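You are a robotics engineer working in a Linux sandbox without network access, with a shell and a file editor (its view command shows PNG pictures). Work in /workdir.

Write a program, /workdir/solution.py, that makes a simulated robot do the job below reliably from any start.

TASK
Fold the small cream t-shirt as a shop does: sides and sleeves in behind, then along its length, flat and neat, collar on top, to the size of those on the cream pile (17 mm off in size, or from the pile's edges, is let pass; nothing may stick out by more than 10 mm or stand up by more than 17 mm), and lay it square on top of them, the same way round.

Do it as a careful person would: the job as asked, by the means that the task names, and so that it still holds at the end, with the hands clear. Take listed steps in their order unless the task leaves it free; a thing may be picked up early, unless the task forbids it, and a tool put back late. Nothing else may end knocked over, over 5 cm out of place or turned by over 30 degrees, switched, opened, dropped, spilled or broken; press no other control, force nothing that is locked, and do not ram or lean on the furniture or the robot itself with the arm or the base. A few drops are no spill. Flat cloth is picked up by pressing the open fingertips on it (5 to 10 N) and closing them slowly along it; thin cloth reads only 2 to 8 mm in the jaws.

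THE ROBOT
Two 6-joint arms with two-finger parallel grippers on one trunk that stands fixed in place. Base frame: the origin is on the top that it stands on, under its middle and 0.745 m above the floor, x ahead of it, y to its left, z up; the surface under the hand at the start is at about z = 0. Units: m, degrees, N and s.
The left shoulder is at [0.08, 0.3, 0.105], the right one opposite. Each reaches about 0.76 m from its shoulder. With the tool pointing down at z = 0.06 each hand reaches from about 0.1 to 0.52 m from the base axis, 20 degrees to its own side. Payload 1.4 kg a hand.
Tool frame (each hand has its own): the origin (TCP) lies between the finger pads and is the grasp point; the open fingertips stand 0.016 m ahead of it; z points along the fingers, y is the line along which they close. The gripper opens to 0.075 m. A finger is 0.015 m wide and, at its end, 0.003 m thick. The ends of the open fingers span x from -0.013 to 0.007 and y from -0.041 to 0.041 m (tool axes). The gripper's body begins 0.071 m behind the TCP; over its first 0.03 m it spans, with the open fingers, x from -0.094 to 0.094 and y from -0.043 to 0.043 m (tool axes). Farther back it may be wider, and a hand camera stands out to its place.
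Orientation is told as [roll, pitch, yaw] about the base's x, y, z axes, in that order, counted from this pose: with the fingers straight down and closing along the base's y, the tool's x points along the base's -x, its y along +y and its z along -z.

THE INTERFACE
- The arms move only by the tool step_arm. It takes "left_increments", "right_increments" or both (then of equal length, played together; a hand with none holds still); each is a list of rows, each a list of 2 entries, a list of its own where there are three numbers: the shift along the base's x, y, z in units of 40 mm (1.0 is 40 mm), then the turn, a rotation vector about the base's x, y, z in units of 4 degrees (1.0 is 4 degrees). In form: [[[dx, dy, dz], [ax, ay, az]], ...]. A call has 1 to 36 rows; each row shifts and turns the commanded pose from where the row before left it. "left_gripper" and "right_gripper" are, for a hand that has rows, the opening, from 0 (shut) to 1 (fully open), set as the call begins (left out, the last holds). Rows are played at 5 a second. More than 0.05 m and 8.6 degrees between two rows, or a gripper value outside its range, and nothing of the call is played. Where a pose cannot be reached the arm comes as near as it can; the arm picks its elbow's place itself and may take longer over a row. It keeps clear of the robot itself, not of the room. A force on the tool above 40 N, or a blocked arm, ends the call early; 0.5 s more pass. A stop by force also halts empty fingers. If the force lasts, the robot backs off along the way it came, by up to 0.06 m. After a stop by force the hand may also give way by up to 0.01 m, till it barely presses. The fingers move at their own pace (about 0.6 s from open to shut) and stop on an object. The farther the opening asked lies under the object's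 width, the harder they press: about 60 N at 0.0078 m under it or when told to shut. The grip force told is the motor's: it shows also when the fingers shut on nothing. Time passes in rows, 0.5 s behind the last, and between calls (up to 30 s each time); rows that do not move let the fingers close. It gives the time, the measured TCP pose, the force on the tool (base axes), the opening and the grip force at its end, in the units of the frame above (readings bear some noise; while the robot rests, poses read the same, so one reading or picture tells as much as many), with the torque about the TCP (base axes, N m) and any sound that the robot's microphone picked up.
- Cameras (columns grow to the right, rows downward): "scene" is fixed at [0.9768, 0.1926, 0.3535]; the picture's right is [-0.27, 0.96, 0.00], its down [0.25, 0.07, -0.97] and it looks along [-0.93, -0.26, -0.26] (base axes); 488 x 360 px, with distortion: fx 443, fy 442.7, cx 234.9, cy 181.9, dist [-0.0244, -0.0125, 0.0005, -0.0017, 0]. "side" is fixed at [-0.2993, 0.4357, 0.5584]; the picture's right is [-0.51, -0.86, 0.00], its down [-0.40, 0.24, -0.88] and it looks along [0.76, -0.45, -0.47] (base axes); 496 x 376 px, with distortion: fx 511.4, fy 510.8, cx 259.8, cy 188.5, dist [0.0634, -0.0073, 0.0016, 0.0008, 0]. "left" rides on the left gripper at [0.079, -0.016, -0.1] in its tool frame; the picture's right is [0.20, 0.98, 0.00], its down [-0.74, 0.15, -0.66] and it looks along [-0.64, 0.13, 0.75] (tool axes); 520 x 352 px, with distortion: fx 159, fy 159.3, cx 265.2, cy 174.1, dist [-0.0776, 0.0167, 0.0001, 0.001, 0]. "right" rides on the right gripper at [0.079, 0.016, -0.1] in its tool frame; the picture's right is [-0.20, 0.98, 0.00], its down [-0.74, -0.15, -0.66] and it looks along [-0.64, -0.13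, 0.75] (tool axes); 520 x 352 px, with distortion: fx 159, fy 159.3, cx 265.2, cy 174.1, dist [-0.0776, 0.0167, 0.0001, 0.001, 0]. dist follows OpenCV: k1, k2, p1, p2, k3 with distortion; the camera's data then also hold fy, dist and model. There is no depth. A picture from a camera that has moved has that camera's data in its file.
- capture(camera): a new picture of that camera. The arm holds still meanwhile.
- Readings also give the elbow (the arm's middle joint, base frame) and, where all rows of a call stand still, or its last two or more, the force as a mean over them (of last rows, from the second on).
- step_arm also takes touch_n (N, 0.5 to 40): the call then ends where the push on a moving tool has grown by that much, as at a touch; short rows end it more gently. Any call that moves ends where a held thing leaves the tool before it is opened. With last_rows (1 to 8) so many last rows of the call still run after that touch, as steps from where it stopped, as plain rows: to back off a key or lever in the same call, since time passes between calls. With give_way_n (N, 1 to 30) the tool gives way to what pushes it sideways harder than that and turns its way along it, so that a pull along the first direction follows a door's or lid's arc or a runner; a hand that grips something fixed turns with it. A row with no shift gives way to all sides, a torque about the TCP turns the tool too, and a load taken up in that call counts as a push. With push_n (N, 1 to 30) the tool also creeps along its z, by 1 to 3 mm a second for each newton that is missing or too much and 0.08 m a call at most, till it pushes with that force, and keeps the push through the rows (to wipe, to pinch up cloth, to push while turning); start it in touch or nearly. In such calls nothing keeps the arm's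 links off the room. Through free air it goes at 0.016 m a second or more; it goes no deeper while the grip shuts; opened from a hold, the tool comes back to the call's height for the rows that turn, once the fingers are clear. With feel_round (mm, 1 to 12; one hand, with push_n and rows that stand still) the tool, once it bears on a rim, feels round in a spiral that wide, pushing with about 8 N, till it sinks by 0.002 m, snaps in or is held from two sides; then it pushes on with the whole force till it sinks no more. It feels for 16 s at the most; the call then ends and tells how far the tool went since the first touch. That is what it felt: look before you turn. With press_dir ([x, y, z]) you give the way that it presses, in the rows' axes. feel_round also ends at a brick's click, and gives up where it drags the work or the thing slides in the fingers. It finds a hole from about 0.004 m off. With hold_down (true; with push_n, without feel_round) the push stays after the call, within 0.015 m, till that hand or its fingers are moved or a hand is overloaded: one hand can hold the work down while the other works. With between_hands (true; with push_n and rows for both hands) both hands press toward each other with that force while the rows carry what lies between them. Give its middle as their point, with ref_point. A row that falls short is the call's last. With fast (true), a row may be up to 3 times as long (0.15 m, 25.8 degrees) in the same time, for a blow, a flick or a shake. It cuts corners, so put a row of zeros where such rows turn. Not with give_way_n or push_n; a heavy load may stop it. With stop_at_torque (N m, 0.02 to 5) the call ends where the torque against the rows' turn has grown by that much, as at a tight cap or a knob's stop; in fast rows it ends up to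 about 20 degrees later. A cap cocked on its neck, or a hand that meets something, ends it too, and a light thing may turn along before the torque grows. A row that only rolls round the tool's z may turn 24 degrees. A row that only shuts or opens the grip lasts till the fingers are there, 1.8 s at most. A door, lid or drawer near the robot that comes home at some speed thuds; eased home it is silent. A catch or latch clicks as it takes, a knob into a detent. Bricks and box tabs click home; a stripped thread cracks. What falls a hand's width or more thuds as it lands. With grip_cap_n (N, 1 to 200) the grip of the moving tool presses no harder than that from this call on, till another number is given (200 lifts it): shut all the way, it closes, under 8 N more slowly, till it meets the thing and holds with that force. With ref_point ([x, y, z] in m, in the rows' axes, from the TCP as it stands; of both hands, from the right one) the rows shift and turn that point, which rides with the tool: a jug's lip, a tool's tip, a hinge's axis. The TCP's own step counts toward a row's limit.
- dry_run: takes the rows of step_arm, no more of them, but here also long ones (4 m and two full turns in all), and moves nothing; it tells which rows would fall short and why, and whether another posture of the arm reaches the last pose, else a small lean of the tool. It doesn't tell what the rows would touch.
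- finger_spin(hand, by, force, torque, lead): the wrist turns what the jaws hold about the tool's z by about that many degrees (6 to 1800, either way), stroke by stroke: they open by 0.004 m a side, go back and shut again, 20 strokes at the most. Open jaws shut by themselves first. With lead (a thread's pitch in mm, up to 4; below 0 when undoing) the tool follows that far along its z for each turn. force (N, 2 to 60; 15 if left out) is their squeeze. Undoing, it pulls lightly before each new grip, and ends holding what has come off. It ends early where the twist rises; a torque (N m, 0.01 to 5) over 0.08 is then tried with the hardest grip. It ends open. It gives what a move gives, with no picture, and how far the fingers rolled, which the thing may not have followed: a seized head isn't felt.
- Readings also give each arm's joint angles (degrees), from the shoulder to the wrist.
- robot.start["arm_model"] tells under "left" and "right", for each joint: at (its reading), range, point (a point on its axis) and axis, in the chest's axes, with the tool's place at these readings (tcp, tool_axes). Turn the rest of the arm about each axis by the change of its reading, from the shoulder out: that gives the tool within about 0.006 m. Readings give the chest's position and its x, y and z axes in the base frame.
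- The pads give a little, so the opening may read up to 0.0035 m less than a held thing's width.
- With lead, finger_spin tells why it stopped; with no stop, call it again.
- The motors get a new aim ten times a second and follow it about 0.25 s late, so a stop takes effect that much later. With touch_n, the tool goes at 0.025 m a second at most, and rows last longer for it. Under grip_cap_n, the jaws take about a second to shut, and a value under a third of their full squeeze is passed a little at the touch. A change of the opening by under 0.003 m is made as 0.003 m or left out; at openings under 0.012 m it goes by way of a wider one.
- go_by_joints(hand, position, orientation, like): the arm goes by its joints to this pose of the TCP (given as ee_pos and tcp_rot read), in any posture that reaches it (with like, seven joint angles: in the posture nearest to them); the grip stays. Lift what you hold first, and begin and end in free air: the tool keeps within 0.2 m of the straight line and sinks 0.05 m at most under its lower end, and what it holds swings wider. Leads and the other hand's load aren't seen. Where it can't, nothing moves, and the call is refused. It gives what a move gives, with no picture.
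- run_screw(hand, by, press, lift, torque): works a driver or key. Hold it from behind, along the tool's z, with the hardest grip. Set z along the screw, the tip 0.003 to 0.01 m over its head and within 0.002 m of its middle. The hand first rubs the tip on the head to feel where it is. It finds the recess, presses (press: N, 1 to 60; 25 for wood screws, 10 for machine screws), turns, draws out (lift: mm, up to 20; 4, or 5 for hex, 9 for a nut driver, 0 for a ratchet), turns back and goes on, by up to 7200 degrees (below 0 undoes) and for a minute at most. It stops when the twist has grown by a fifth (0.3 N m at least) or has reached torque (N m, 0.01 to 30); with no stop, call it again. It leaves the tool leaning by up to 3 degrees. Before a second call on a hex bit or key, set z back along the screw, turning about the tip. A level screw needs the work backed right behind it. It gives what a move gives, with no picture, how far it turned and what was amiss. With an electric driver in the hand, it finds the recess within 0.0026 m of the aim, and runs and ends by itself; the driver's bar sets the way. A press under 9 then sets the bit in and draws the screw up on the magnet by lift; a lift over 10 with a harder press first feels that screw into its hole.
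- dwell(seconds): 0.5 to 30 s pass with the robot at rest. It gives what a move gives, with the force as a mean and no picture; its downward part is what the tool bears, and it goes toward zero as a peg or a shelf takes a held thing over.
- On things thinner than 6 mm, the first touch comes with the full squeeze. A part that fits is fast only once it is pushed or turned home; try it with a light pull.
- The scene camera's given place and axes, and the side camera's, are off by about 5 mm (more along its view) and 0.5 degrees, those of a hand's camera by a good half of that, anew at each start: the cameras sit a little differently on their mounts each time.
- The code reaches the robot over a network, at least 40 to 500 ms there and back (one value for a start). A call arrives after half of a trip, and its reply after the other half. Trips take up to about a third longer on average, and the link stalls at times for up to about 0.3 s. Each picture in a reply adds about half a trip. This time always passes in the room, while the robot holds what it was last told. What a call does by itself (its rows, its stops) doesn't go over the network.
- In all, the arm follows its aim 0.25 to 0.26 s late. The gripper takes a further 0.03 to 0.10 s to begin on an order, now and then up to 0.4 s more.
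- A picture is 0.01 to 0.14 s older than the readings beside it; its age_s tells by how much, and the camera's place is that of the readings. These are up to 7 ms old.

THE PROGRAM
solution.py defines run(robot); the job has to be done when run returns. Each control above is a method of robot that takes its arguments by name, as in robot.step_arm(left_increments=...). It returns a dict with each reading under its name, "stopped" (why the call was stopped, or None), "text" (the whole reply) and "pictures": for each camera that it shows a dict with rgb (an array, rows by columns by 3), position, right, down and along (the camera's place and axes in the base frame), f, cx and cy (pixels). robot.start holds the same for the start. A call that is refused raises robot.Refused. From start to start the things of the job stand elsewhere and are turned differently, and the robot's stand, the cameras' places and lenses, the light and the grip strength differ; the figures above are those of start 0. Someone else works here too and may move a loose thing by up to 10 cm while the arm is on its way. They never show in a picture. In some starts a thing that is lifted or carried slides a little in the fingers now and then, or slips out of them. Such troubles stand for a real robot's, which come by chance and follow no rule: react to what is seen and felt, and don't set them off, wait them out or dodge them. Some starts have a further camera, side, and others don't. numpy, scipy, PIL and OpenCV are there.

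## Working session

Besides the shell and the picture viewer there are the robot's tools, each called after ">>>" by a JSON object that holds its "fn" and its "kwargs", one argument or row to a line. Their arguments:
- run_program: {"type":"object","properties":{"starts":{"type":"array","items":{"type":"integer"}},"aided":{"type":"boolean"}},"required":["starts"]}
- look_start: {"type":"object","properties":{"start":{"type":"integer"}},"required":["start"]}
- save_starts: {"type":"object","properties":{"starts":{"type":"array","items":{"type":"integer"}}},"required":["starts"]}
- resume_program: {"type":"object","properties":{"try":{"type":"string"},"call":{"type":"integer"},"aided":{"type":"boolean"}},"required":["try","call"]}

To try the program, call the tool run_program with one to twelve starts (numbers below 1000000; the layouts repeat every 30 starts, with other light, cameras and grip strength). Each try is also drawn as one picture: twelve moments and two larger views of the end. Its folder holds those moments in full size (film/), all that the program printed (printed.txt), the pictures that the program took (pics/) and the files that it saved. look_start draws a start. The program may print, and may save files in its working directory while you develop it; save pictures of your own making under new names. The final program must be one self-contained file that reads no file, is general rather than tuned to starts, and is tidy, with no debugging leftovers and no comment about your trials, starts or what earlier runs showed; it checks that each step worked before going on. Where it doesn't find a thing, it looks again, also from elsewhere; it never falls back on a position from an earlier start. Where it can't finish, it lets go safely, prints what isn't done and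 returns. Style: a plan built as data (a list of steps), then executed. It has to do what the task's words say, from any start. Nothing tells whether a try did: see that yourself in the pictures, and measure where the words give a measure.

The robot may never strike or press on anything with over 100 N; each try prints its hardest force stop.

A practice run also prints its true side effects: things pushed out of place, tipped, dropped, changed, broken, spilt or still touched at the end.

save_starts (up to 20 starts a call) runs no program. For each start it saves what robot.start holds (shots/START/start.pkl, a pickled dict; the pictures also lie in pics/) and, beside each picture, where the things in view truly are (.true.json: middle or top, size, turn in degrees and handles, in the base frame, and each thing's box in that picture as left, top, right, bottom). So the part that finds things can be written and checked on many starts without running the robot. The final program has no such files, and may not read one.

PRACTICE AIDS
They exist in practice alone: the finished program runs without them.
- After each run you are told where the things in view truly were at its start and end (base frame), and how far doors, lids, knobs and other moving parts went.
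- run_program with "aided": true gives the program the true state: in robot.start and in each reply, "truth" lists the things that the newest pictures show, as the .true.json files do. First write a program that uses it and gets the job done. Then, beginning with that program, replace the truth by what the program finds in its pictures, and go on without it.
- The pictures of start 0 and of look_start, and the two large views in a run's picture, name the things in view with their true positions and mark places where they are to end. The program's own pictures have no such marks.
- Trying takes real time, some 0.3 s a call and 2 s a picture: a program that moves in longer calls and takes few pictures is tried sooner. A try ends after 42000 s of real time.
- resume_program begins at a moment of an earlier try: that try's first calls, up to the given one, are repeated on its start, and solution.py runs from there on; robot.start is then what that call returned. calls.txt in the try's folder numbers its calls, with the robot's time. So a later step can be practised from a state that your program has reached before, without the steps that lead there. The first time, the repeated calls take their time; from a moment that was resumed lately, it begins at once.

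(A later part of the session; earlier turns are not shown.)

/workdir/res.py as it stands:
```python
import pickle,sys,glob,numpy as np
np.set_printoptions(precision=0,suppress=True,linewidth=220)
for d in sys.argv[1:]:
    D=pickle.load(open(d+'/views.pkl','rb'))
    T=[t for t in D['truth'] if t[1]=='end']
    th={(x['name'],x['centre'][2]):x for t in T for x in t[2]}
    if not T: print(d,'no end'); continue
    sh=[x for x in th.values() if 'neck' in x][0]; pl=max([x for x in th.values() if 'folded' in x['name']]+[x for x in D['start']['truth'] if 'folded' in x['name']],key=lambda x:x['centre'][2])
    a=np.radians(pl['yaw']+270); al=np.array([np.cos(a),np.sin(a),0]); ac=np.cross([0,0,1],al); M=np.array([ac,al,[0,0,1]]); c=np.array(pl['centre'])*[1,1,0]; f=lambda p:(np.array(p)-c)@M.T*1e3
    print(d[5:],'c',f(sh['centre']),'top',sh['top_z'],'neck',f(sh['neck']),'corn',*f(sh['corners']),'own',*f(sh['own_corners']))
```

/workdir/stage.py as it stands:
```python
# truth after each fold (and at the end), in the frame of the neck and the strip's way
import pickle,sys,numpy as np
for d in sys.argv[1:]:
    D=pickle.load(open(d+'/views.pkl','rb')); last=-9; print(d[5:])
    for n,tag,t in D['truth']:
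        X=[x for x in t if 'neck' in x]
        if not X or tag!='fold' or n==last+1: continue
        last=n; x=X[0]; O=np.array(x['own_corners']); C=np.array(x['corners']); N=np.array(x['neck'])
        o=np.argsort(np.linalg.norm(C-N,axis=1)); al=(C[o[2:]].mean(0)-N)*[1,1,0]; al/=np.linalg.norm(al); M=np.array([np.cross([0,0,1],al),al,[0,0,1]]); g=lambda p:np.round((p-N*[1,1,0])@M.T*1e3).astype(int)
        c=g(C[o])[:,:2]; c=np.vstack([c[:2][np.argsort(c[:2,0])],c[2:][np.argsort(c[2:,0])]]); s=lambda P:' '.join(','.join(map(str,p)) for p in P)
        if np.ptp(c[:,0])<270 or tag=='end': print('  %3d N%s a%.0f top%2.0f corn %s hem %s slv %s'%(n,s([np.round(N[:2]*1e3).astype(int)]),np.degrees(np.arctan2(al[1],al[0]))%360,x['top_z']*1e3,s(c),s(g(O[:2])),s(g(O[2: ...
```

```bash
cd /workdir; export OMP_NUM_THREADS=1 OPENBLAS_NUM_THREADS=1; timeout 200 python stage.py runs/026_*; timeout 200 python res.py runs/026_*; grep -c CUT runs/026_*/log.txt 2>/dev/null; ls runs/026_start78 | head -30
```

```text
026_start132
   29 N120,-11 a5 top26 corn -78,4 87,6 -90,425 90,423 hem -44,432,2 23,425,2 slv -47,66,15 77,96,1
   45 N173,-6 a4 top51 corn -78,4 92,10 -88,323 88,312 hem -83,249,2 43,244,7 slv -48,67,15 76,95,1
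   61 N441,-1 a8 top42 corn -124,27 96,12 -80,198 80,203 hem -111,21,12 55,79,12 slv -54,59,19 53,69,23
026_start30
   29 N145,-4 a5 top22 corn -85,11 85,6 -92,423 92,424 hem -33,430,2 36,426,2 slv -46,72,13 65,83,1
   45 N196,2 a4 top48 corn -88,9 86,7 -83,331 83,312 hem -49,252,2 51,230,1 slv -48,72,13 63,81,1
   61 N455,29 a1 top42 corn -105,13 86,6 -86,199 86,196 hem -42,54,17 47,73,26 slv -57,63,27 38,50,12
026_start36
   29 N656,-51 a174 top31 corn -88,11 89,9 -88,425 88,421 hem -52,425,2 15,410,6 slv -60,72,5 57,91,1
   45 N609,-47 a173 top38 corn -88,12 90,8 -91,318 91,319 hem -43,239,6 24,254,2 slv -58,74,5 60,90,1
   61 N358,-10 a174 top41 corn -94,12 94,7 -87,197 87,209 hem -44,38,7 26,45,3 slv -59,62,22 49,77,5
026_start37
   33 N643,-15 a181 top33 corn -78,6 96,10 -81,425 81,418 hem -30,427,2 27,403,2 slv -28,65,5 49,105,1
   49 N599,-13 a183 top42 corn -77,2 96,16 -82,318 82,330 hem -65,251,2 30,271,2 slv -31,63,5 45,105,1
   65 N347,-16 a184 top46 corn -76,-3 103,19 -86,194 86,211 hem -62,26,4 38,83,2 slv -35,61,17 45,80,12
026_start49
   29 N623,10 a183 top34 corn -54,-13 88,1 -82,422 82,417 hem -25,429,2 10,407,3 slv -12,58,8 73,86,1
   45 N580,7 a183 top45 corn -53,-16 89,8 -74,307 74,327 hem -49,280,2 20,271,2 slv -14,58,8 68,88,1
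   63 N325,4 a187 top50 corn -80,4 96,17 -76,190 76,210 hem -44,60,6 31,80,3 slv -26,49,15 51,73,4
026_start50
   29 N130,5 a7 top28 corn -85,10 88,1 -91,423 91,414 hem -51,428,2 64,408,2 slv -52,72,7 69,86,1
   45 N179,13 a6 top50 corn -86,9 89,2 -81,337 81,326 hem -81,273,11 57,248,2 slv -52,73,5 70,86,1
   63 N438,43 a7 top43 corn -89,10 89,2 -79,215 79,201 hem -96,56,15 71,92,27 slv -55,70,11 55,79,16
026_start58
   29 N624,27 a189 top27 corn -81,8 91,19 -87,416 87,417 hem -27,419,2 55,417,2 slv -25,77,5 53,88,1
   45 N576,29 a193 top39 corn -80,2 90,22 -83,316 83,322 hem -47,225,8 64,253,5 slv -28,76,5 48,90,1
   61 N321,-4 a196 top38 corn -83,-3 90,19 -83,197 83,205 hem -41,22,4 64,74,14 slv -43,67,24 38,67,3
026_start78
   29 N658,4 a184 top35 corn -81,6 83,4 -85,424 85,422 hem -20,429,2 27,414,4 slv -23,70,6 74,95,1
   47 N610,4 a187 top44 corn -81,2 84,9 -85,317 85,323 hem -52,259,2 38,260,2 slv -27,68,6 69,97,1
   63 N352,-8 a190 top47 corn -87,0 88,9 -87,183 87,207 hem -43,62,28 40,82,17 slv -20,54,31 57,68,6
026_start132 c [34.  9. 61.] top 0.09 neck [ 13. -85.  43.] corn [100. -88.  47.] [-80. -59.  48.] [-39.  69.  61.] [103.  97.  50.] own [129.  26.   2.] [ 61. -25.  68.] [-37. -21.  51.] [ 64. -29.  74.]
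026_start30 c [-3.  5. 58.] top 0.083 neck [ -4. -94.  43.] corn [ 84. -99.  50.] [-107.  -80.   47.] [-81.  98.  58.] [97. 85. 51.] own [-46. -49.  56.] [ 52. -33.  69.] [-55. -39.  71.] [ 34. -52.  53.]
026_start36 c [-5.  9. 57.] top 0.082 neck [ -10. -102.   43.] corn [ 88. -92.  46.] [-108.  -85.   45.] [-73. 104.  64.] [101.  89.  47.] own [-61. -67.  46.] [ 31. -62.  43.] [-65. -40.  60.] [ 39. -39.  50.]
026_start37 c [-25.  25.  58.] top 0.089 neck [-29. -91.  43.] corn [-105.  -95.   31.] [-102.  103.   61.] [ 85. 109.  55.] [ 77. -72.  55.] own [-100.  -50.   19.] [-4. -7. 44.] [22. 31. 47.] [-1. 26. 47.]
026_start49 c [-3. 12. 59.] top 0.097 neck [  -1. -107.   43.] corn [-85. -97.  48.] [-76.  90.  71.] [ 74. 119.  42.] [  89. -102.   46.] own [-48. -46.  46.] [ 34. -28.  45.] [-30. -58.  58.] [ 49. -37.  46.]
026_start50 c [13. -1. 60.] top 0.089 neck [ 13. -96.  51.] corn [-78. -84.  64.] [-53.  89.  66.] [116.  63.  55.] [ 94. -96.  43.] own [-74. -56.  55.] [ 79. -11.  73.] [-45. -32.  64.] [ 54. -26.  74.]
026_start58 c [-20.   5.  55.] top 0.08 neck [ -17. -100.   43.] corn [ 66. -85.  66.] [-106. -105.   46.] [-107.   91.   54.] [ 64. 107.  63.] own [-63. -89.  47.] [ 49. -41.  53.] [-58. -43.  66.] [ 20. -42.  47.]
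026_start78 c [-51. -14.  59.] top 0.122 neck [-86. -72.  44.] corn [ -17. -119.   51.] [-157.  -51.    1.] [-121.   24.   48.] [65. 48. 53.] own [-133.  -37.   16.] [-27. -50.  55.] [-98. -56.  54.] [-23. -69.  47.]
runs/026_start132/log.txt:1
runs/026_start30/log.txt:0
runs/026_start36/log.txt:0
runs/026_start37/log.txt:0
runs/026_start49/log.txt:1
runs/026_start50/log.txt:0
runs/026_start58/log.txt:0
runs/026_start78/log.txt:0
calls.txt
film
film.png
job2.pkl
job3.pkl
job4.pkl
job5.pkl
job6.pkl
job7.pkl
job8.pkl
log.txt
pics
printed.txt
s001_fit_left.jpg
s002_fit_right.jpg
s003_fit_left.jpg
s004_fit_right.jpg
s005_fit_left.jpg
s006_fit_right.jpg
s007_fit_left.jpg
s008_fit_right.jpg
s009_fit_left.jpg
s010_fit_right.jpg
s011_fit_left.jpg
s012_fit_right.jpg
s013_fit_left.jpg
s014_fit_right.jpg
s015_fit_left.jpg
s016_fit_right.jpg
s017_fold_scene.jpg
```

```bash
cd /workdir; wc src/*.py; cat src/p3.py
```

```text
  100   843  7056 src/dev.py
   20   147  1071 src/exp1.py
   23   350  2214 src/exp2.py
   43   486  3220 src/exp2b.py
   12    75   708 src/exp3.py
   12    98   877 src/exp4.py
   11    61   452 src/exp5.py
    1     0     1 src/none.py
  278  1888 15192 src/p1.py
  441  2750 23437 src/p2.py
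  476  2744 25291 src/p3.py
    1     3    10 src/vary.py
 1418  9445 79529 total


# -------------------------------------------------------------------- motion

class Rig:
    """Moves the arms along joint paths, always onward from where they are read to be."""

    TRAIL = np.radians([0.3, 0.8, 0.95, 0.75, 0.6, 0.55])
    ROW_TIME, MOST_ROWS = 0.2, 36
    ROW_UNITS, LONGEST_ROW = np.array([0.04, np.radians(4)]), np.array([0.048, np.radians(8.3)])

    def __init__(self, robot):
        self.robot = robot
        self.arms = [Arm(robot.start, side) for side in SIDES]
        self.trailing = np.zeros((2, 6))
        self.read(robot.start)
        self.mounts, self.lens_shifts = {}, {side: [] for side in SIDES}
        for side, (tcp, tool) in zip(SIDES, self.poses):
            picture = robot.start["pictures"].get(side) or robot.capture(camera=side)["pictures"][side]
            axes = np.column_stack([picture[name] for name in ("right", "down", "along")])
            self.mounts[side] = tool.T @ (picture["position"] - tcp), tool.T @ axes

    def read(self, reply):
        self.reply = reply
        self.poses = [(np.array(reply[side + "_ee_pos"]),
                       Rotation.from_euler("xyz", reply[side + "_tcp_rot"], degrees=True).as_matrix() @ TOOL_DOWN)
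                      for side in SIDES]
        self.q = np.array([arm.angles_for(*pose, np.radians(reply[side + "_joint angles"])[Arm.JOINTS])
                           for side, arm, pose in zip(SIDES, self.arms, self.poses)])
        self.gaps = np.array([reply[side + "_finger_gap"] for side in SIDES])

    def play(self, rows, opening=None, **options):
        """Play {side: rows of (shift in m, turn in rad)}; opening is the gap in m. False if it was cut short."""
        steps = np.array(list(rows.values()), float)
        parts = (np.linalg.norm(steps, axis=-1) / self.LONGEST_ROW).max((0, 2)).astype(int) + 1
        steps = np.repeat(steps / parts[:, None, None], parts, 1) / self.ROW_UNITS[:, None]
        for first in range(0, steps.shape[1], self.MOST_ROWS):
            call = dict(options)
            for side, own in zip(rows, steps):
                call[side + "_increments"] = own[first:first + self.MOST_ROWS].tolist()
                if opening is not None:
                    call[side + "_gripper"] = min(1.0, opening / FULL_GAP)
            self.read(self.robot.step_arm(**call))
            if self.reply["stopped"] or "out of reach" in self.reply["text"]:
                return False
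        return True

    def hold(self, count, sides=SIDES, **options):
        return self.play({side: np.zeros((count, 2, 3)) for side in sides}, **options)

    def rise(self, height, sides=SIDES):
        """Straight up, which also takes back the depth that a push has left in the command."""
        before = self.q
        self.play({side: [[height / 3 * UP, np.zeros(3)]] * 3 for side in sides})
        self.trailing = np.where(np.abs(self.q - before) > 0.002, np.sign(self.q - before), self.trailing)

    def follow(self, path, speed=0.2, settle=0, **options):
        """Go through the postures of path, easing in and out and leading each joint by its friction."""
        path = np.concatenate([[self.q], path])
        tcps = np.stack([arm.chain(path[:, k])[0] for k, arm in enumerate(self.arms)], 1)
        times = np.maximum(np.linalg.norm(np.diff(tcps, axis=0), axis=-1).max(1) / speed,
                           np.abs(np.diff(path, axis=0)).max((1, 2)) / 0.6)
        times = np.r_[0, np.cumsum(times + 1e-3)]
        pace = np.convolve(np.ones(int(np.ceil(times[-1] / self.ROW_TIME))), [1, 1])
        moments = np.r_[0, np.cumsum(pace) / pace.sum() * times[-1], [times[-1]] * settle]
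        postures = np.apply_along_axis(lambda angles: np.interp(moments, times, angles), 0, path)
        commands = [postures[0] + self.TRAIL * self.trailing]
        for posture, change in zip(postures[1:], np.diff(postures, axis=0)):
            self.trailing = np.clip(self.trailing + change / 0.002, -1, 1)
            commands.append(posture + self.TRAIL * self.trailing)
        rows = {}
        for k, (side, arm) in enumerate(zip(SIDES, self.arms)):
            tcp, tool = arm.chain(np.array(commands)[:, k])[:2]
            rows[side] = np.stack([np.diff(tcp, axis=0), turn_between(tool[:-1], tool[1:])], 1)
        return self.play(rows, **options)

    def view(self, side):
        k = SIDES.index(side)
        picture = self.robot.capture(camera=side)["pictures"][side]
        offset, axes = self.mounts[side]
        tool = np.column_stack([picture[name] for name in ("right", "down", "along")]) @ axes.T
        tool = Rotation.from_matrix(tool).as_matrix()
        tcp = picture["position"] - tool @ offset
        view = View(picture, side, self.arms[k].angles_for(tcp, tool, self.q[k]), tcp, tool, self.gaps[k])
        shift = view.lens_shift() if view.gap > 0.02 else None
        if shift is not None:
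            self.lens_shifts[side].append(shift)
        if self.lens_shifts[side]:
            view.read_place += tool @ np.median(self.lens_shifts[side], 0)
        view.obstacles = self.arms[1 - k].balls(self.arms[1 - k].chain(self.q[1 - k]))
        return view


# --------------------------------------------------------------------- folds

# A place to pinch, the line of the fold through it, the way out over the folded edge, and the fingers' point there.
Spot = namedtuple("Spot", "place ridge outward point", defaults=[FINGERTIP])


class Fold:
    """What the two-handed moves have in common."""

    # The gap to which the fingers let go, and their way off the cloth: back along themselves, outward and up.
    RELEASE, RETREAT = 0.028, ((0.03, 0.008, 0.004), (0.04, 0.008, 0.04))
    slide = 0.0


class SideFold(Fold):
    """How the two hands fold one side of the shirt in behind."""

    OPENING, THINNEST, TWIST, UPRIGHT, PINCH_LEAN = 0.045, 0.0024, 0.3, 0.6, 0
    ALONG, LIFTS = (0.04, 0.405), (0.175, 0.12)
    ACROSS = ((0.086, 0.089), (0.091, 0.089))
    LEAN, SLIDE, BOW, COLLAR_AT, MOST_SHIFT = 30, 0.0195, 0.14, 0.64, 0.1

    def __init__(self, shirt, side, hands, edge=None):
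        """hands are those for the collar and the hem; edge is a line (y at x = 0.4, slope) to draw the fold to."""
        self.shirt, self.side, self.hands, self.edge = shirt, side, hands, edge
        self.slide, self.bow = (self.SLIDE, self.BOW) if shirt.folded else (0.0, 0.0)

    def spots(self):
        shirt = self.shirt
        places = shirt.warp(np.column_stack([self.side * np.array(self.ACROSS[len(shirt.folded)]), self.ALONG]), 0.003)
        return {hand: Spot(place, shirt.along, self.side * shirt.across) for hand, place in zip(self.hands, places)}

    def ends(self, spots):
        """Where the pinched places come to lie."""
        if self.edge is None:
            shift = np.clip(self.COLLAR_AT - self.shirt.values[0], 0, self.MOST_SHIFT) * (self.shirt.along[0] < 0)
            return {hand: spot._replace(place=spot.place - shift * spot.ridge) for hand, spot in spots.items()}
        places = np.array([spots[hand].place for hand in self.hands])
        middle, (_, ridge, outward, _) = places.mean(0), spots[self.hands[0]]
        y, slope = self.edge
        distance = max(0.0, (y + slope * (middle[0] - 0.4) - middle[1]) / outward[1])
        swing = turn(UP * np.clip(np.arctan(slope) - np.arctan(ridge[1] / ridge[0]), -2 * distance, 2 * distance))
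        return {hand: Spot(middle + distance * outward + swing @ (place - middle), swing @ ridge, swing @ outward,
                           spots[hand].point)
                for hand, place in zip(self.hands, places)}

    def waypoints(self, spots):
        """Up and inward till the side hangs, then down and outward over it."""
        def raised(up, inward, **options):
            return {hand: grip_goal(spots[hand].place + lift * (up * UP - inward * spots[hand].outward), *spots[hand][1:], **options)
                    for hand, lift in zip(self.hands, self.LIFTS)}

        laid = {hand: grip_goal(spot.place + 0.012 * UP, *spot[1:], self.LEAN) for hand, spot in self.ends(spots).items()}
        return [raised(0.5, 0.5 - 2 * self.bow, slack=0.006), raised(1.0, 1.0 - self.bow / 2, slack=0.004),
                raised(0.55, 0.55 - self.bow / 2, slack=0.004), raised(0.12, 0.12, slack=0.003, lean=self.LEAN / 2), laid]


class CrossHold(Fold):
    """How the two hands hold the strip side by side, on a line across it."""

    OPENING, THINNEST, TWIST, UPRIGHT, PINCH_LEAN = 0.052, 0.004, 0.05, 0.25, 0
    INSET, STRETCH, APART = 0.027, 0.003, 0.012
    # Where the line lies, and whether the hem (1) or the collar (-1) is outward of it.
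    LINE, OUTWARD = 0.0, 1
    # The fingers' way: distance outward, height, lean and slack.
    WAY = ()

    def __init__(self, shirt):
        self.shirt = shirt

    def spots(self):
        shirt = self.shirt
        collar, middle, hem = (shirt.midway(along) + 0.008 * UP for along in (0.02, self.LINE, Shirt.LENGTH - 0.02))
        way = unit(hem - collar)
        half = (shirt.edge(1, self.LINE) + shirt.edge(-1, self.LINE)) / 2 - self.INSET
        ridge = np.cross(UP, way) * np.sign(way[0])
        return {side: Spot(middle + sign * half * ridge, ridge, self.OUTWARD * way) for side, sign in zip(SIDES, (1, -1))}

    def pair(self, spots, middle, ridge, outward, **options):
        half = np.linalg.norm(spots["left"].place - spots["right"].place) / 2 + self.STRETCH
        return {side: grip_goal(middle + sign * half * ridge, ridge, outward, spots[side].point, **options)
                for side, sign in zip(SIDES, (1, -1))}

    def waypoints(self, spots):
        start, (_, ridge, outward, _) = (spots["left"].place + spots["right"].place) / 2 * [1, 1, 0], spots["left"]
        return [self.pair(spots, start + distance * outward + height * UP, ridge, outward, lean=lean, slack=slack)
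                for distance, height, lean, slack in self.WAY]


class HemTuck(CrossHold):
    """Turns the hem in behind, lifting so little that the collar half stays flat on the table."""

    LINE, THICKENING = 0.33, (0.0, 0.0)
    WAY = ((-0.035, 0.05, 0, 0.005), (-0.07, 0.1, 0, 0.003), (-0.05, 0.09, 5, 0.003), (-0.025, 0.074, 10, 0.003),
           (0.008, 0.045, 20, 0.003), (0.03, 0.02, 25, 0.002))


class HalfFold(CrossHold):
    """Draws the middle of the strip on over the tucked hem, so that the fold rolls up to the fingers."""

    LINE, OPENING, THICKENING = 0.207, 0.046, (0.012, 0.014)
    WAY = ((0.02, 0.055, 0, 0.005), (0.07, 0.1, 0, 0.004), (0.115, 0.11, 0, 0.004), (0.165, 0.1, 0, 0.004),
           (0.21, 0.06, 10, 0.003), (0.24, 0.02, 25, 0.002))


class Transfer(Fold):
    """Carries the folded shirt by its sides at the shoulders, which holds all its layers, and lays it on the pile."""

    OPENING, THINNEST, TWIST, UPRIGHT, PINCH_LEAN = 0.05, 0.004, 0.4, 0.3, 12
    INSET, STRETCH = 0.024, 0.002
    # For the collar leading and trailing: where the line lies, and where the neck goes on the pile.
    LINES, NECKS = (0.1, 0.115), (-0.111, -0.108)
    LIFT = ((0.0, 0.055, 0.006), (0.0, 0.14, 0.01))
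    # The way down on to the pile, away from the robot: distance still to go, height and slack.
    SWEEP = ((0.065, 0.13, 0.006), (0.065, 0.095, 0.004), (0.04, 0.068, 0.004), (0.013, 0.05, 0.003), (-0.002, 0.04, 0.002),
             (0.0, 0.02, 0.0015))
    RELEASE, RETREAT = 0.024, ((0.0, 0.04, 0.002), (0.02, 0.045, 0.05))

    def __init__(self, shirt, pile):
        self.shirt, self.pile = shirt, pile
        self.trailing = int(pile.along[0] > 0)
        self.LINE = self.LINES[self.trailing]

    def spots(self):
        shirt, left = self.shirt, int(np.sign(self.shirt.across[1]))
        return {hand: Spot(shirt.warp([side * (shirt.edge(side, self.LINE) - self.INSET), self.LINE], 0.008),
                           shirt.along, side * shirt.across) for hand, side in zip(SIDES, (left, -left))}

    def waypoints(self, spots):
        pile, packet = self.pile, Thing()
        way = unit(self.shirt.midway(0.19) - self.shirt.midway(0.02))
        packet.values = np.r_[self.shirt.midway(-self.NECKS[self.trailing])[:2], np.arctan2(way[1], way[0])]
        swing = np.arctan2(np.cross(way, pile.along)[2], way @ pile.along)

        def pair(middle, share, slack):
            rot, goals = turn(share * swing * UP), {}
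            for hand, (place, ridge, outward, point) in spots.items():
                offset = (place + self.STRETCH * outward) * [1, 1, 0] - packet.lay([0, 0], 0.0)
                goals[hand] = grip_goal(middle + rot @ offset, rot @ ridge, rot @ outward, point, 25, slack, level=0.6)
            return goals

        lift = [packet.lay([0, distance], height) for distance, height, _ in self.LIFT]
        sweep = [pile.lay([0, -rest if self.trailing else rest], pile.top + height) for rest, height, _ in self.SWEEP]
        between = (lift[-1] + sweep[0]) / 2 * [1, 1, 0] + (sweep[0][2] + 0.008) * UP
        return ([pair(place, 0.0, row[2]) for place, row in zip(lift, self.LIFT)]
                + [pair(between, 0.5, np.array([0.03, 0.03, 0.006]))]
                + [pair(place, 1.0, row[2]) for place, row in zip(sweep, self.SWEEP)])


def whole_way(fold, height=0.0):
    """The waypoints of a fold, from the open fingers at that height over its spots."""
    spots = fold.spots()
    down = {side: grip_goal(spot.place + height * UP, *spot[1:], fold.PINCH_LEAN, slack=0.0007, level=0.015, square=0.12,
                            upright=fold.UPRIGHT) for side, spot in spots.items()}
    return [down] + fold.waypoints(spots)


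# ----------------------------------------------------------------------- job

class Job:
    """The steps of the job."""

    PRESS = 7.0
    BERTHS = (0.0, 0.01, 0.02)
    EDGE, SLOPE = 0.05, -0.15

    def __init__(self, robot):
        self.rig = Rig(robot)
        self.world = World(self.rig.arms)
        self.planner = Planner(self.rig.arms)
        self.shirt, self.pile = self.world.shirt, self.world.pile

    def hands(self):
        """Where the TCPs truly are, and the tools' axes."""
        return [arm.chain(q)[:2] for arm, q in zip(self.planner.true_arms, self.rig.q)]

    def tips(self):
        return np.array([tcp + tool @ FINGERTIP for tcp, tool in self.hands()])

    def travel(self, posture, **options):
        """Through free air to a posture, with a wider berth each time that the way is cut short."""
        for berth in self.BERTHS:
            self.planner.wariness = berth + 0.008
            way = self.planner.transit(self.rig.q, posture, berth / self.BERTHS[-1])
            self.planner.wariness = 0.0
            if self.rig.follow(way, speed=0.22, settle=1, **options):
                return
        raise Failed("the arms found no free way")

    def carry(self, fold, waypoints, postures, count, **options):
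        """Go through the first count of the waypoints, the cloth taut between the hands. Returns what is left."""
        for berth in self.BERTHS:
            self.planner.wariness = berth
            postures = self.planner.solve([{}] + waypoints, np.concatenate([[self.rig.q], postures]), fixed=[0],
                                          twist=fold.TWIST)[0]
            self.planner.wariness = 0.0
            if self.rig.follow(postures[1:count + 1], **options):
                return waypoints[count:], postures[count + 1:]
            halfway = (postures[:count] + postures[1:count + 1]) / 2
            passed = np.abs(halfway - self.rig.q).sum((1, 2)).argmin()
            waypoints, postures, count = waypoints[passed:], postures[passed + 1:], count - passed
        return waypoints[count:], postures[count:]

    def fit(self, views, things):
        shares = [self.world.observe(view, things) for view in views]
        self.planner.true_arms = [self.world.true_arm(side) for side in SIDES]
        return np.array(shares)

    def look(self, things):
        return self.fit([self.rig.view(side) for side in SIDES], things)

    def look_from(self, goals):
        self.planner.wariness = 0.01
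        posture = self.planner.best([goals], near=self.rig.q)[0][0]
        self.travel(posture, opening=FULL_GAP)
        return [self.rig.view(side) for side in SIDES]

    def survey(self):
        views = []
        for left, right in ((0.3, -0.08), (0.08, -0.3)):
            views += self.look_from({side: look_goal(np.array([0.34, y, 0.0]), 0.33, TOOL_X)
                                     for side, y in zip(SIDES, (left, right))})
        pose, _ = search(self.shirt, views)
        self.world.forget(self.world.slots[self.shirt][:3], pose, Shirt.SPREAD[:3])
        self.fit(views, [self.shirt])
        pose, _ = search(self.pile, views, self.shirt.on_print(Shirt.PRINT))
        self.world.forget(self.world.slots[self.pile][:3], pose, Pile.SPREAD[:3])
        self.keep_clear_of_pile()
        near, far = SIDES[::1 if pose[1] > 0 else -1]
        views = self.look_from({near: look_goal(self.pile.lay([0, 0], 0.0), 0.27, self.pile.across),
                                far: look_goal(self.shirt.lay(Shirt.PRINT, 0.0), 0.22, self.shirt.across)})
        self.fit(views, [self.shirt, self.pile])
        self.shirt.print_image = self.shirt.print_in(views[SIDES.index(far)])

    def keep_clear_of_pile(self):
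        """The pile is an obstacle, and the room is not taken to go on much beyond it."""
        reach = self.pile.outline()[:, 1]
        self.planner.pile = self.pile
        self.planner.bounds = [min(-0.44, reach.min() - 0.04), max(0.44, reach.max() + 0.04)]

    def pinch(self, fold, postures):
        """Pinch up the cloth at the fold's spots. Returns the spots as they were met, and the postures to go on."""
        def over(height):
            postures[:] = self.planner.solve(whole_way(fold, height), postures, twist=fold.TWIST)[0]
            return postures[0].copy()

        self.travel(over(0.05), opening=fold.OPENING)
        self.look([self.shirt])
        for height in (0.025, 0.008):
            self.rig.follow([over(height)], speed=0.06, settle=1)
            self.look([self.shirt])
        for _ in range(3):
            spots = fold.spots()
            if max(abs((tip - spots[side].place) @ spots[side].outward) for side, tip in zip(SIDES, self.tips())) < 0.002:
                break
            self.rig.follow([over(0.025), over(0.008)], speed=0.06, settle=1)
            self.look([self.shirt])
        self.rig.hold(8, push_n=self.PRESS, press_dir=[0, 0, -1])
        self.look([self.shirt])
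        met = fold.spots()
        for side, (tcp, tool) in zip(SIDES, self.hands()):
            corner = min(TIP_CORNERS, key=lambda point: tool[2] @ point)
            met[side] = met[side]._replace(place=np.r_[(tcp + tool @ corner)[:2], met[side].place[2]], point=corner)
        pressed = self.tips()
        fold.met = dict(met)
        if fold.slide:
            self.rig.play({side: [[-fold.slide / 3 * met[side].outward, np.zeros(3)]] * 3 for side in SIDES},
                          push_n=self.PRESS, press_dir=[0, 0, -1])
        self.rig.hold(6, push_n=self.PRESS, press_dir=[0, 0, -1], opening=0.0)
        self.rig.rise(0.022)
        for side, shift in zip(SIDES, self.tips() - pressed):
            met[side] = met[side]._replace(place=met[side].place + shift * [1, 1, 0])
        return met, postures[1:]

    def fold_side(self, next_to_pile):
        shirt, toward = self.shirt, np.sign(self.pile.values[1])
        side = int(np.sign(shirt.across[1]) * toward * (1 if next_to_pile else -1))
        edge = (toward * min(self.EDGE, np.abs(self.pile.outline()[:, 1]).min() - 0.07), toward * self.SLOPE)
        folds = [SideFold(shirt, side, hands, edge if next_to_pile else None) for hands in (SIDES, SIDES[::-1])]
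        fold, postures, _ = min(((fold, *self.planner.best(whole_way(fold), fold.TWIST)) for fold in folds), key=lambda plan: plan[2])
        spots, postures = self.pinch(fold, postures)
        rest = self.carry(fold, fold.waypoints(spots), postures, 2, speed=0.12, settle=1)
        self.carry(fold, *rest, 3, speed=0.1)
        ends = fold.ends(spots)
        self.let_go(fold, ends)
        self.note_fold(fold, fold.met, ends)

    def note_fold(self, fold, spots, ends):
        """Tell the estimate what the fold should have done, then look at what it did."""
        shirt, world, side = self.shirt, self.world, fold.side
        flat = shirt.own(np.array([spots[hand].place for hand in fold.hands]))
        ends = np.array([ends[hand].place + (fold.OPENING / 2 - 0.003) * ends[hand].outward for hand in fold.hands])
        way, own_way = ends[1] - ends[0], flat[1] - flat[0]
        angle = np.arctan2(way[1], way[0]) - np.arctan2(own_way[0], own_way[1])
        origin = ends[0] - shirt.lay(flat[0], 0.0, (0.0, 0.0, angle))
        slots = world.slots[shirt]
        world.forget(slots[:7], [*origin[:2], angle, 0, 0, 0, 0.003 * (len(shirt.folded) + 1)],
                     [0.015, 0.015, 0.04, 0.006, 0.015, 0.04, 0.003])
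        line = np.polyfit(flat[:, 1], side * flat[:, 0], 1)
        shirt.folded.append(side)
        world.forget(slots[Shirt.EDGE[side]], [*np.polyval(line, [0, Shirt.LENGTH]), 0.0], [0.008, 0.008, 0.005])
        for other in shirt.folded[:-1]:
            world.forget(slots[Shirt.EDGE[other]], shirt.values[Shirt.EDGE[other]], [0.008, 0.008, 0.005])
        shirt.retrace()
        self.look_over_shirt()

    def look_over_shirt(self):
        shirt = self.shirt
        sign = np.sign(shirt.across[1])
        views = self.look_from({side: look_goal(shirt.lay([way * sign * 0.1, shirt.extent / 2], 0.0), 0.27, shirt.along)
                                for side, way in zip(SIDES, (1, -1))})
        return self.fit(views, [shirt])

    def let_go(self, fold, spots):
        """Open a little and draw the fingers off the fold, outward and up."""
        self.rig.hold(3, opening=fold.RELEASE)
        tips, chains = self.tips(), self.hands()
        waypoints = [{side: Goal(FINGERTIP, tip - back * chain[1][:, 2] + rise * UP + out * spots[side].outward, 0.004,
                                 [(TOOL_Z, axis, chain[1][:, 2] @ axis, 0.15) for axis in np.eye(3)]
                                 + [(TOOL_Y, chain[1][:, 0], 0.0, 0.1)])
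                      for side, tip, chain in zip(SIDES, tips, chains)} for back, out, rise in fold.RETREAT]
        self.rig.follow(self.planner.solve(waypoints, np.array([self.rig.q] * 2))[0], speed=0.08)

    def fold_across(self, kind):
        fold, shirt = kind(self.shirt), self.shirt
        self.planner.apart = fold.APART
        spots, postures = self.pinch(fold, self.planner.best(whole_way(fold), fold.TWIST)[0])
        rest = self.carry(fold, fold.waypoints(spots), postures, 2, speed=0.08)
        self.carry(fold, *rest, len(rest[0]), speed=0.08, settle=1)
        outward = spots["left"].outward
        self.let_go(fold, spots)
        values = shirt.values.copy()
        values[:2] += (fold.WAY[-1][0] + 0.008) * outward[:2]
        values[[6, 13]] += fold.THICKENING
        self.world.forget(self.world.slots[shirt], values, [0.015, 0.015, 0.04, 0.005, 0.015, 0.02, 0.004] + [0.004, 0.004, 0.003] * 2 + [0.004])
        shirt.extent = fold.LINE - 0.03
        shirt.retrace()
        self.look_over_shirt()

    def check_pile(self):
        """Look at the pile from the very postures in which the shirt will be laid on it."""
        postures = self.planner.best(whole_way(Transfer(self.shirt, self.pile)), Transfer.TWIST)[0]
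        for index in (5, 6):
            self.travel(postures[index], opening=FULL_GAP)
            self.look([self.pile])
        self.keep_clear_of_pile()

    def take_up(self):
        fold = Transfer(self.shirt, self.pile)
        self.held = self.pinch(fold, self.planner.best(whole_way(fold), fold.TWIST)[0])

    def lay_on_pile(self):
        fold, (spots, postures) = Transfer(self.shirt, self.pile), self.held
        rest = self.carry(fold, fold.waypoints(spots), postures, 2, speed=0.1, settle=1)
        rest = self.carry(fold, *rest, 2, speed=0.1, settle=3)
        rest = self.carry(fold, *rest, 4, speed=0.08)
        self.carry(fold, *rest, 1, speed=0.05, settle=1)
        left = self.pile.across * np.sign(self.pile.across[1])
        self.let_go(fold, {side: spots[side]._replace(outward=sign * left) for side, sign in zip(SIDES, (1, -1))})

    def inspect(self):
        near, far = SIDES[::1 if self.pile.values[1] > 0 else -1]
        self.look_from({near: look_goal(self.pile.lay([0, 0], 0.0), 0.33, self.pile.across),
                        far: look_goal(np.array([0.34, -0.2 * np.sign(self.pile.values[1]), 0.0]), 0.33, TOOL_Y)})


PLAN = [
    ("find the shirt and the pile", Job.survey, {}),
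    ("fold the side next to the pile in behind", Job.fold_side, {"next_to_pile": True}),
    ("fold the other side in behind", Job.fold_side, {"next_to_pile": False}),
    ("turn the hem in behind", Job.fold_across, {"kind": HemTuck}),
    ("fold the shirt in half along its length", Job.fold_across, {"kind": HalfFold}),
    ("look at the pile again", Job.check_pile, {}),
    ("take the shirt up by its shoulders", Job.take_up, {}),
    ("lay the shirt on the pile", Job.lay_on_pile, {}),
    ("check the result", Job.inspect, {}),
]


def run(robot):
    job = Job(robot)
    for index, (name, step, arguments) in enumerate(PLAN):
        step(job, **arguments)
```

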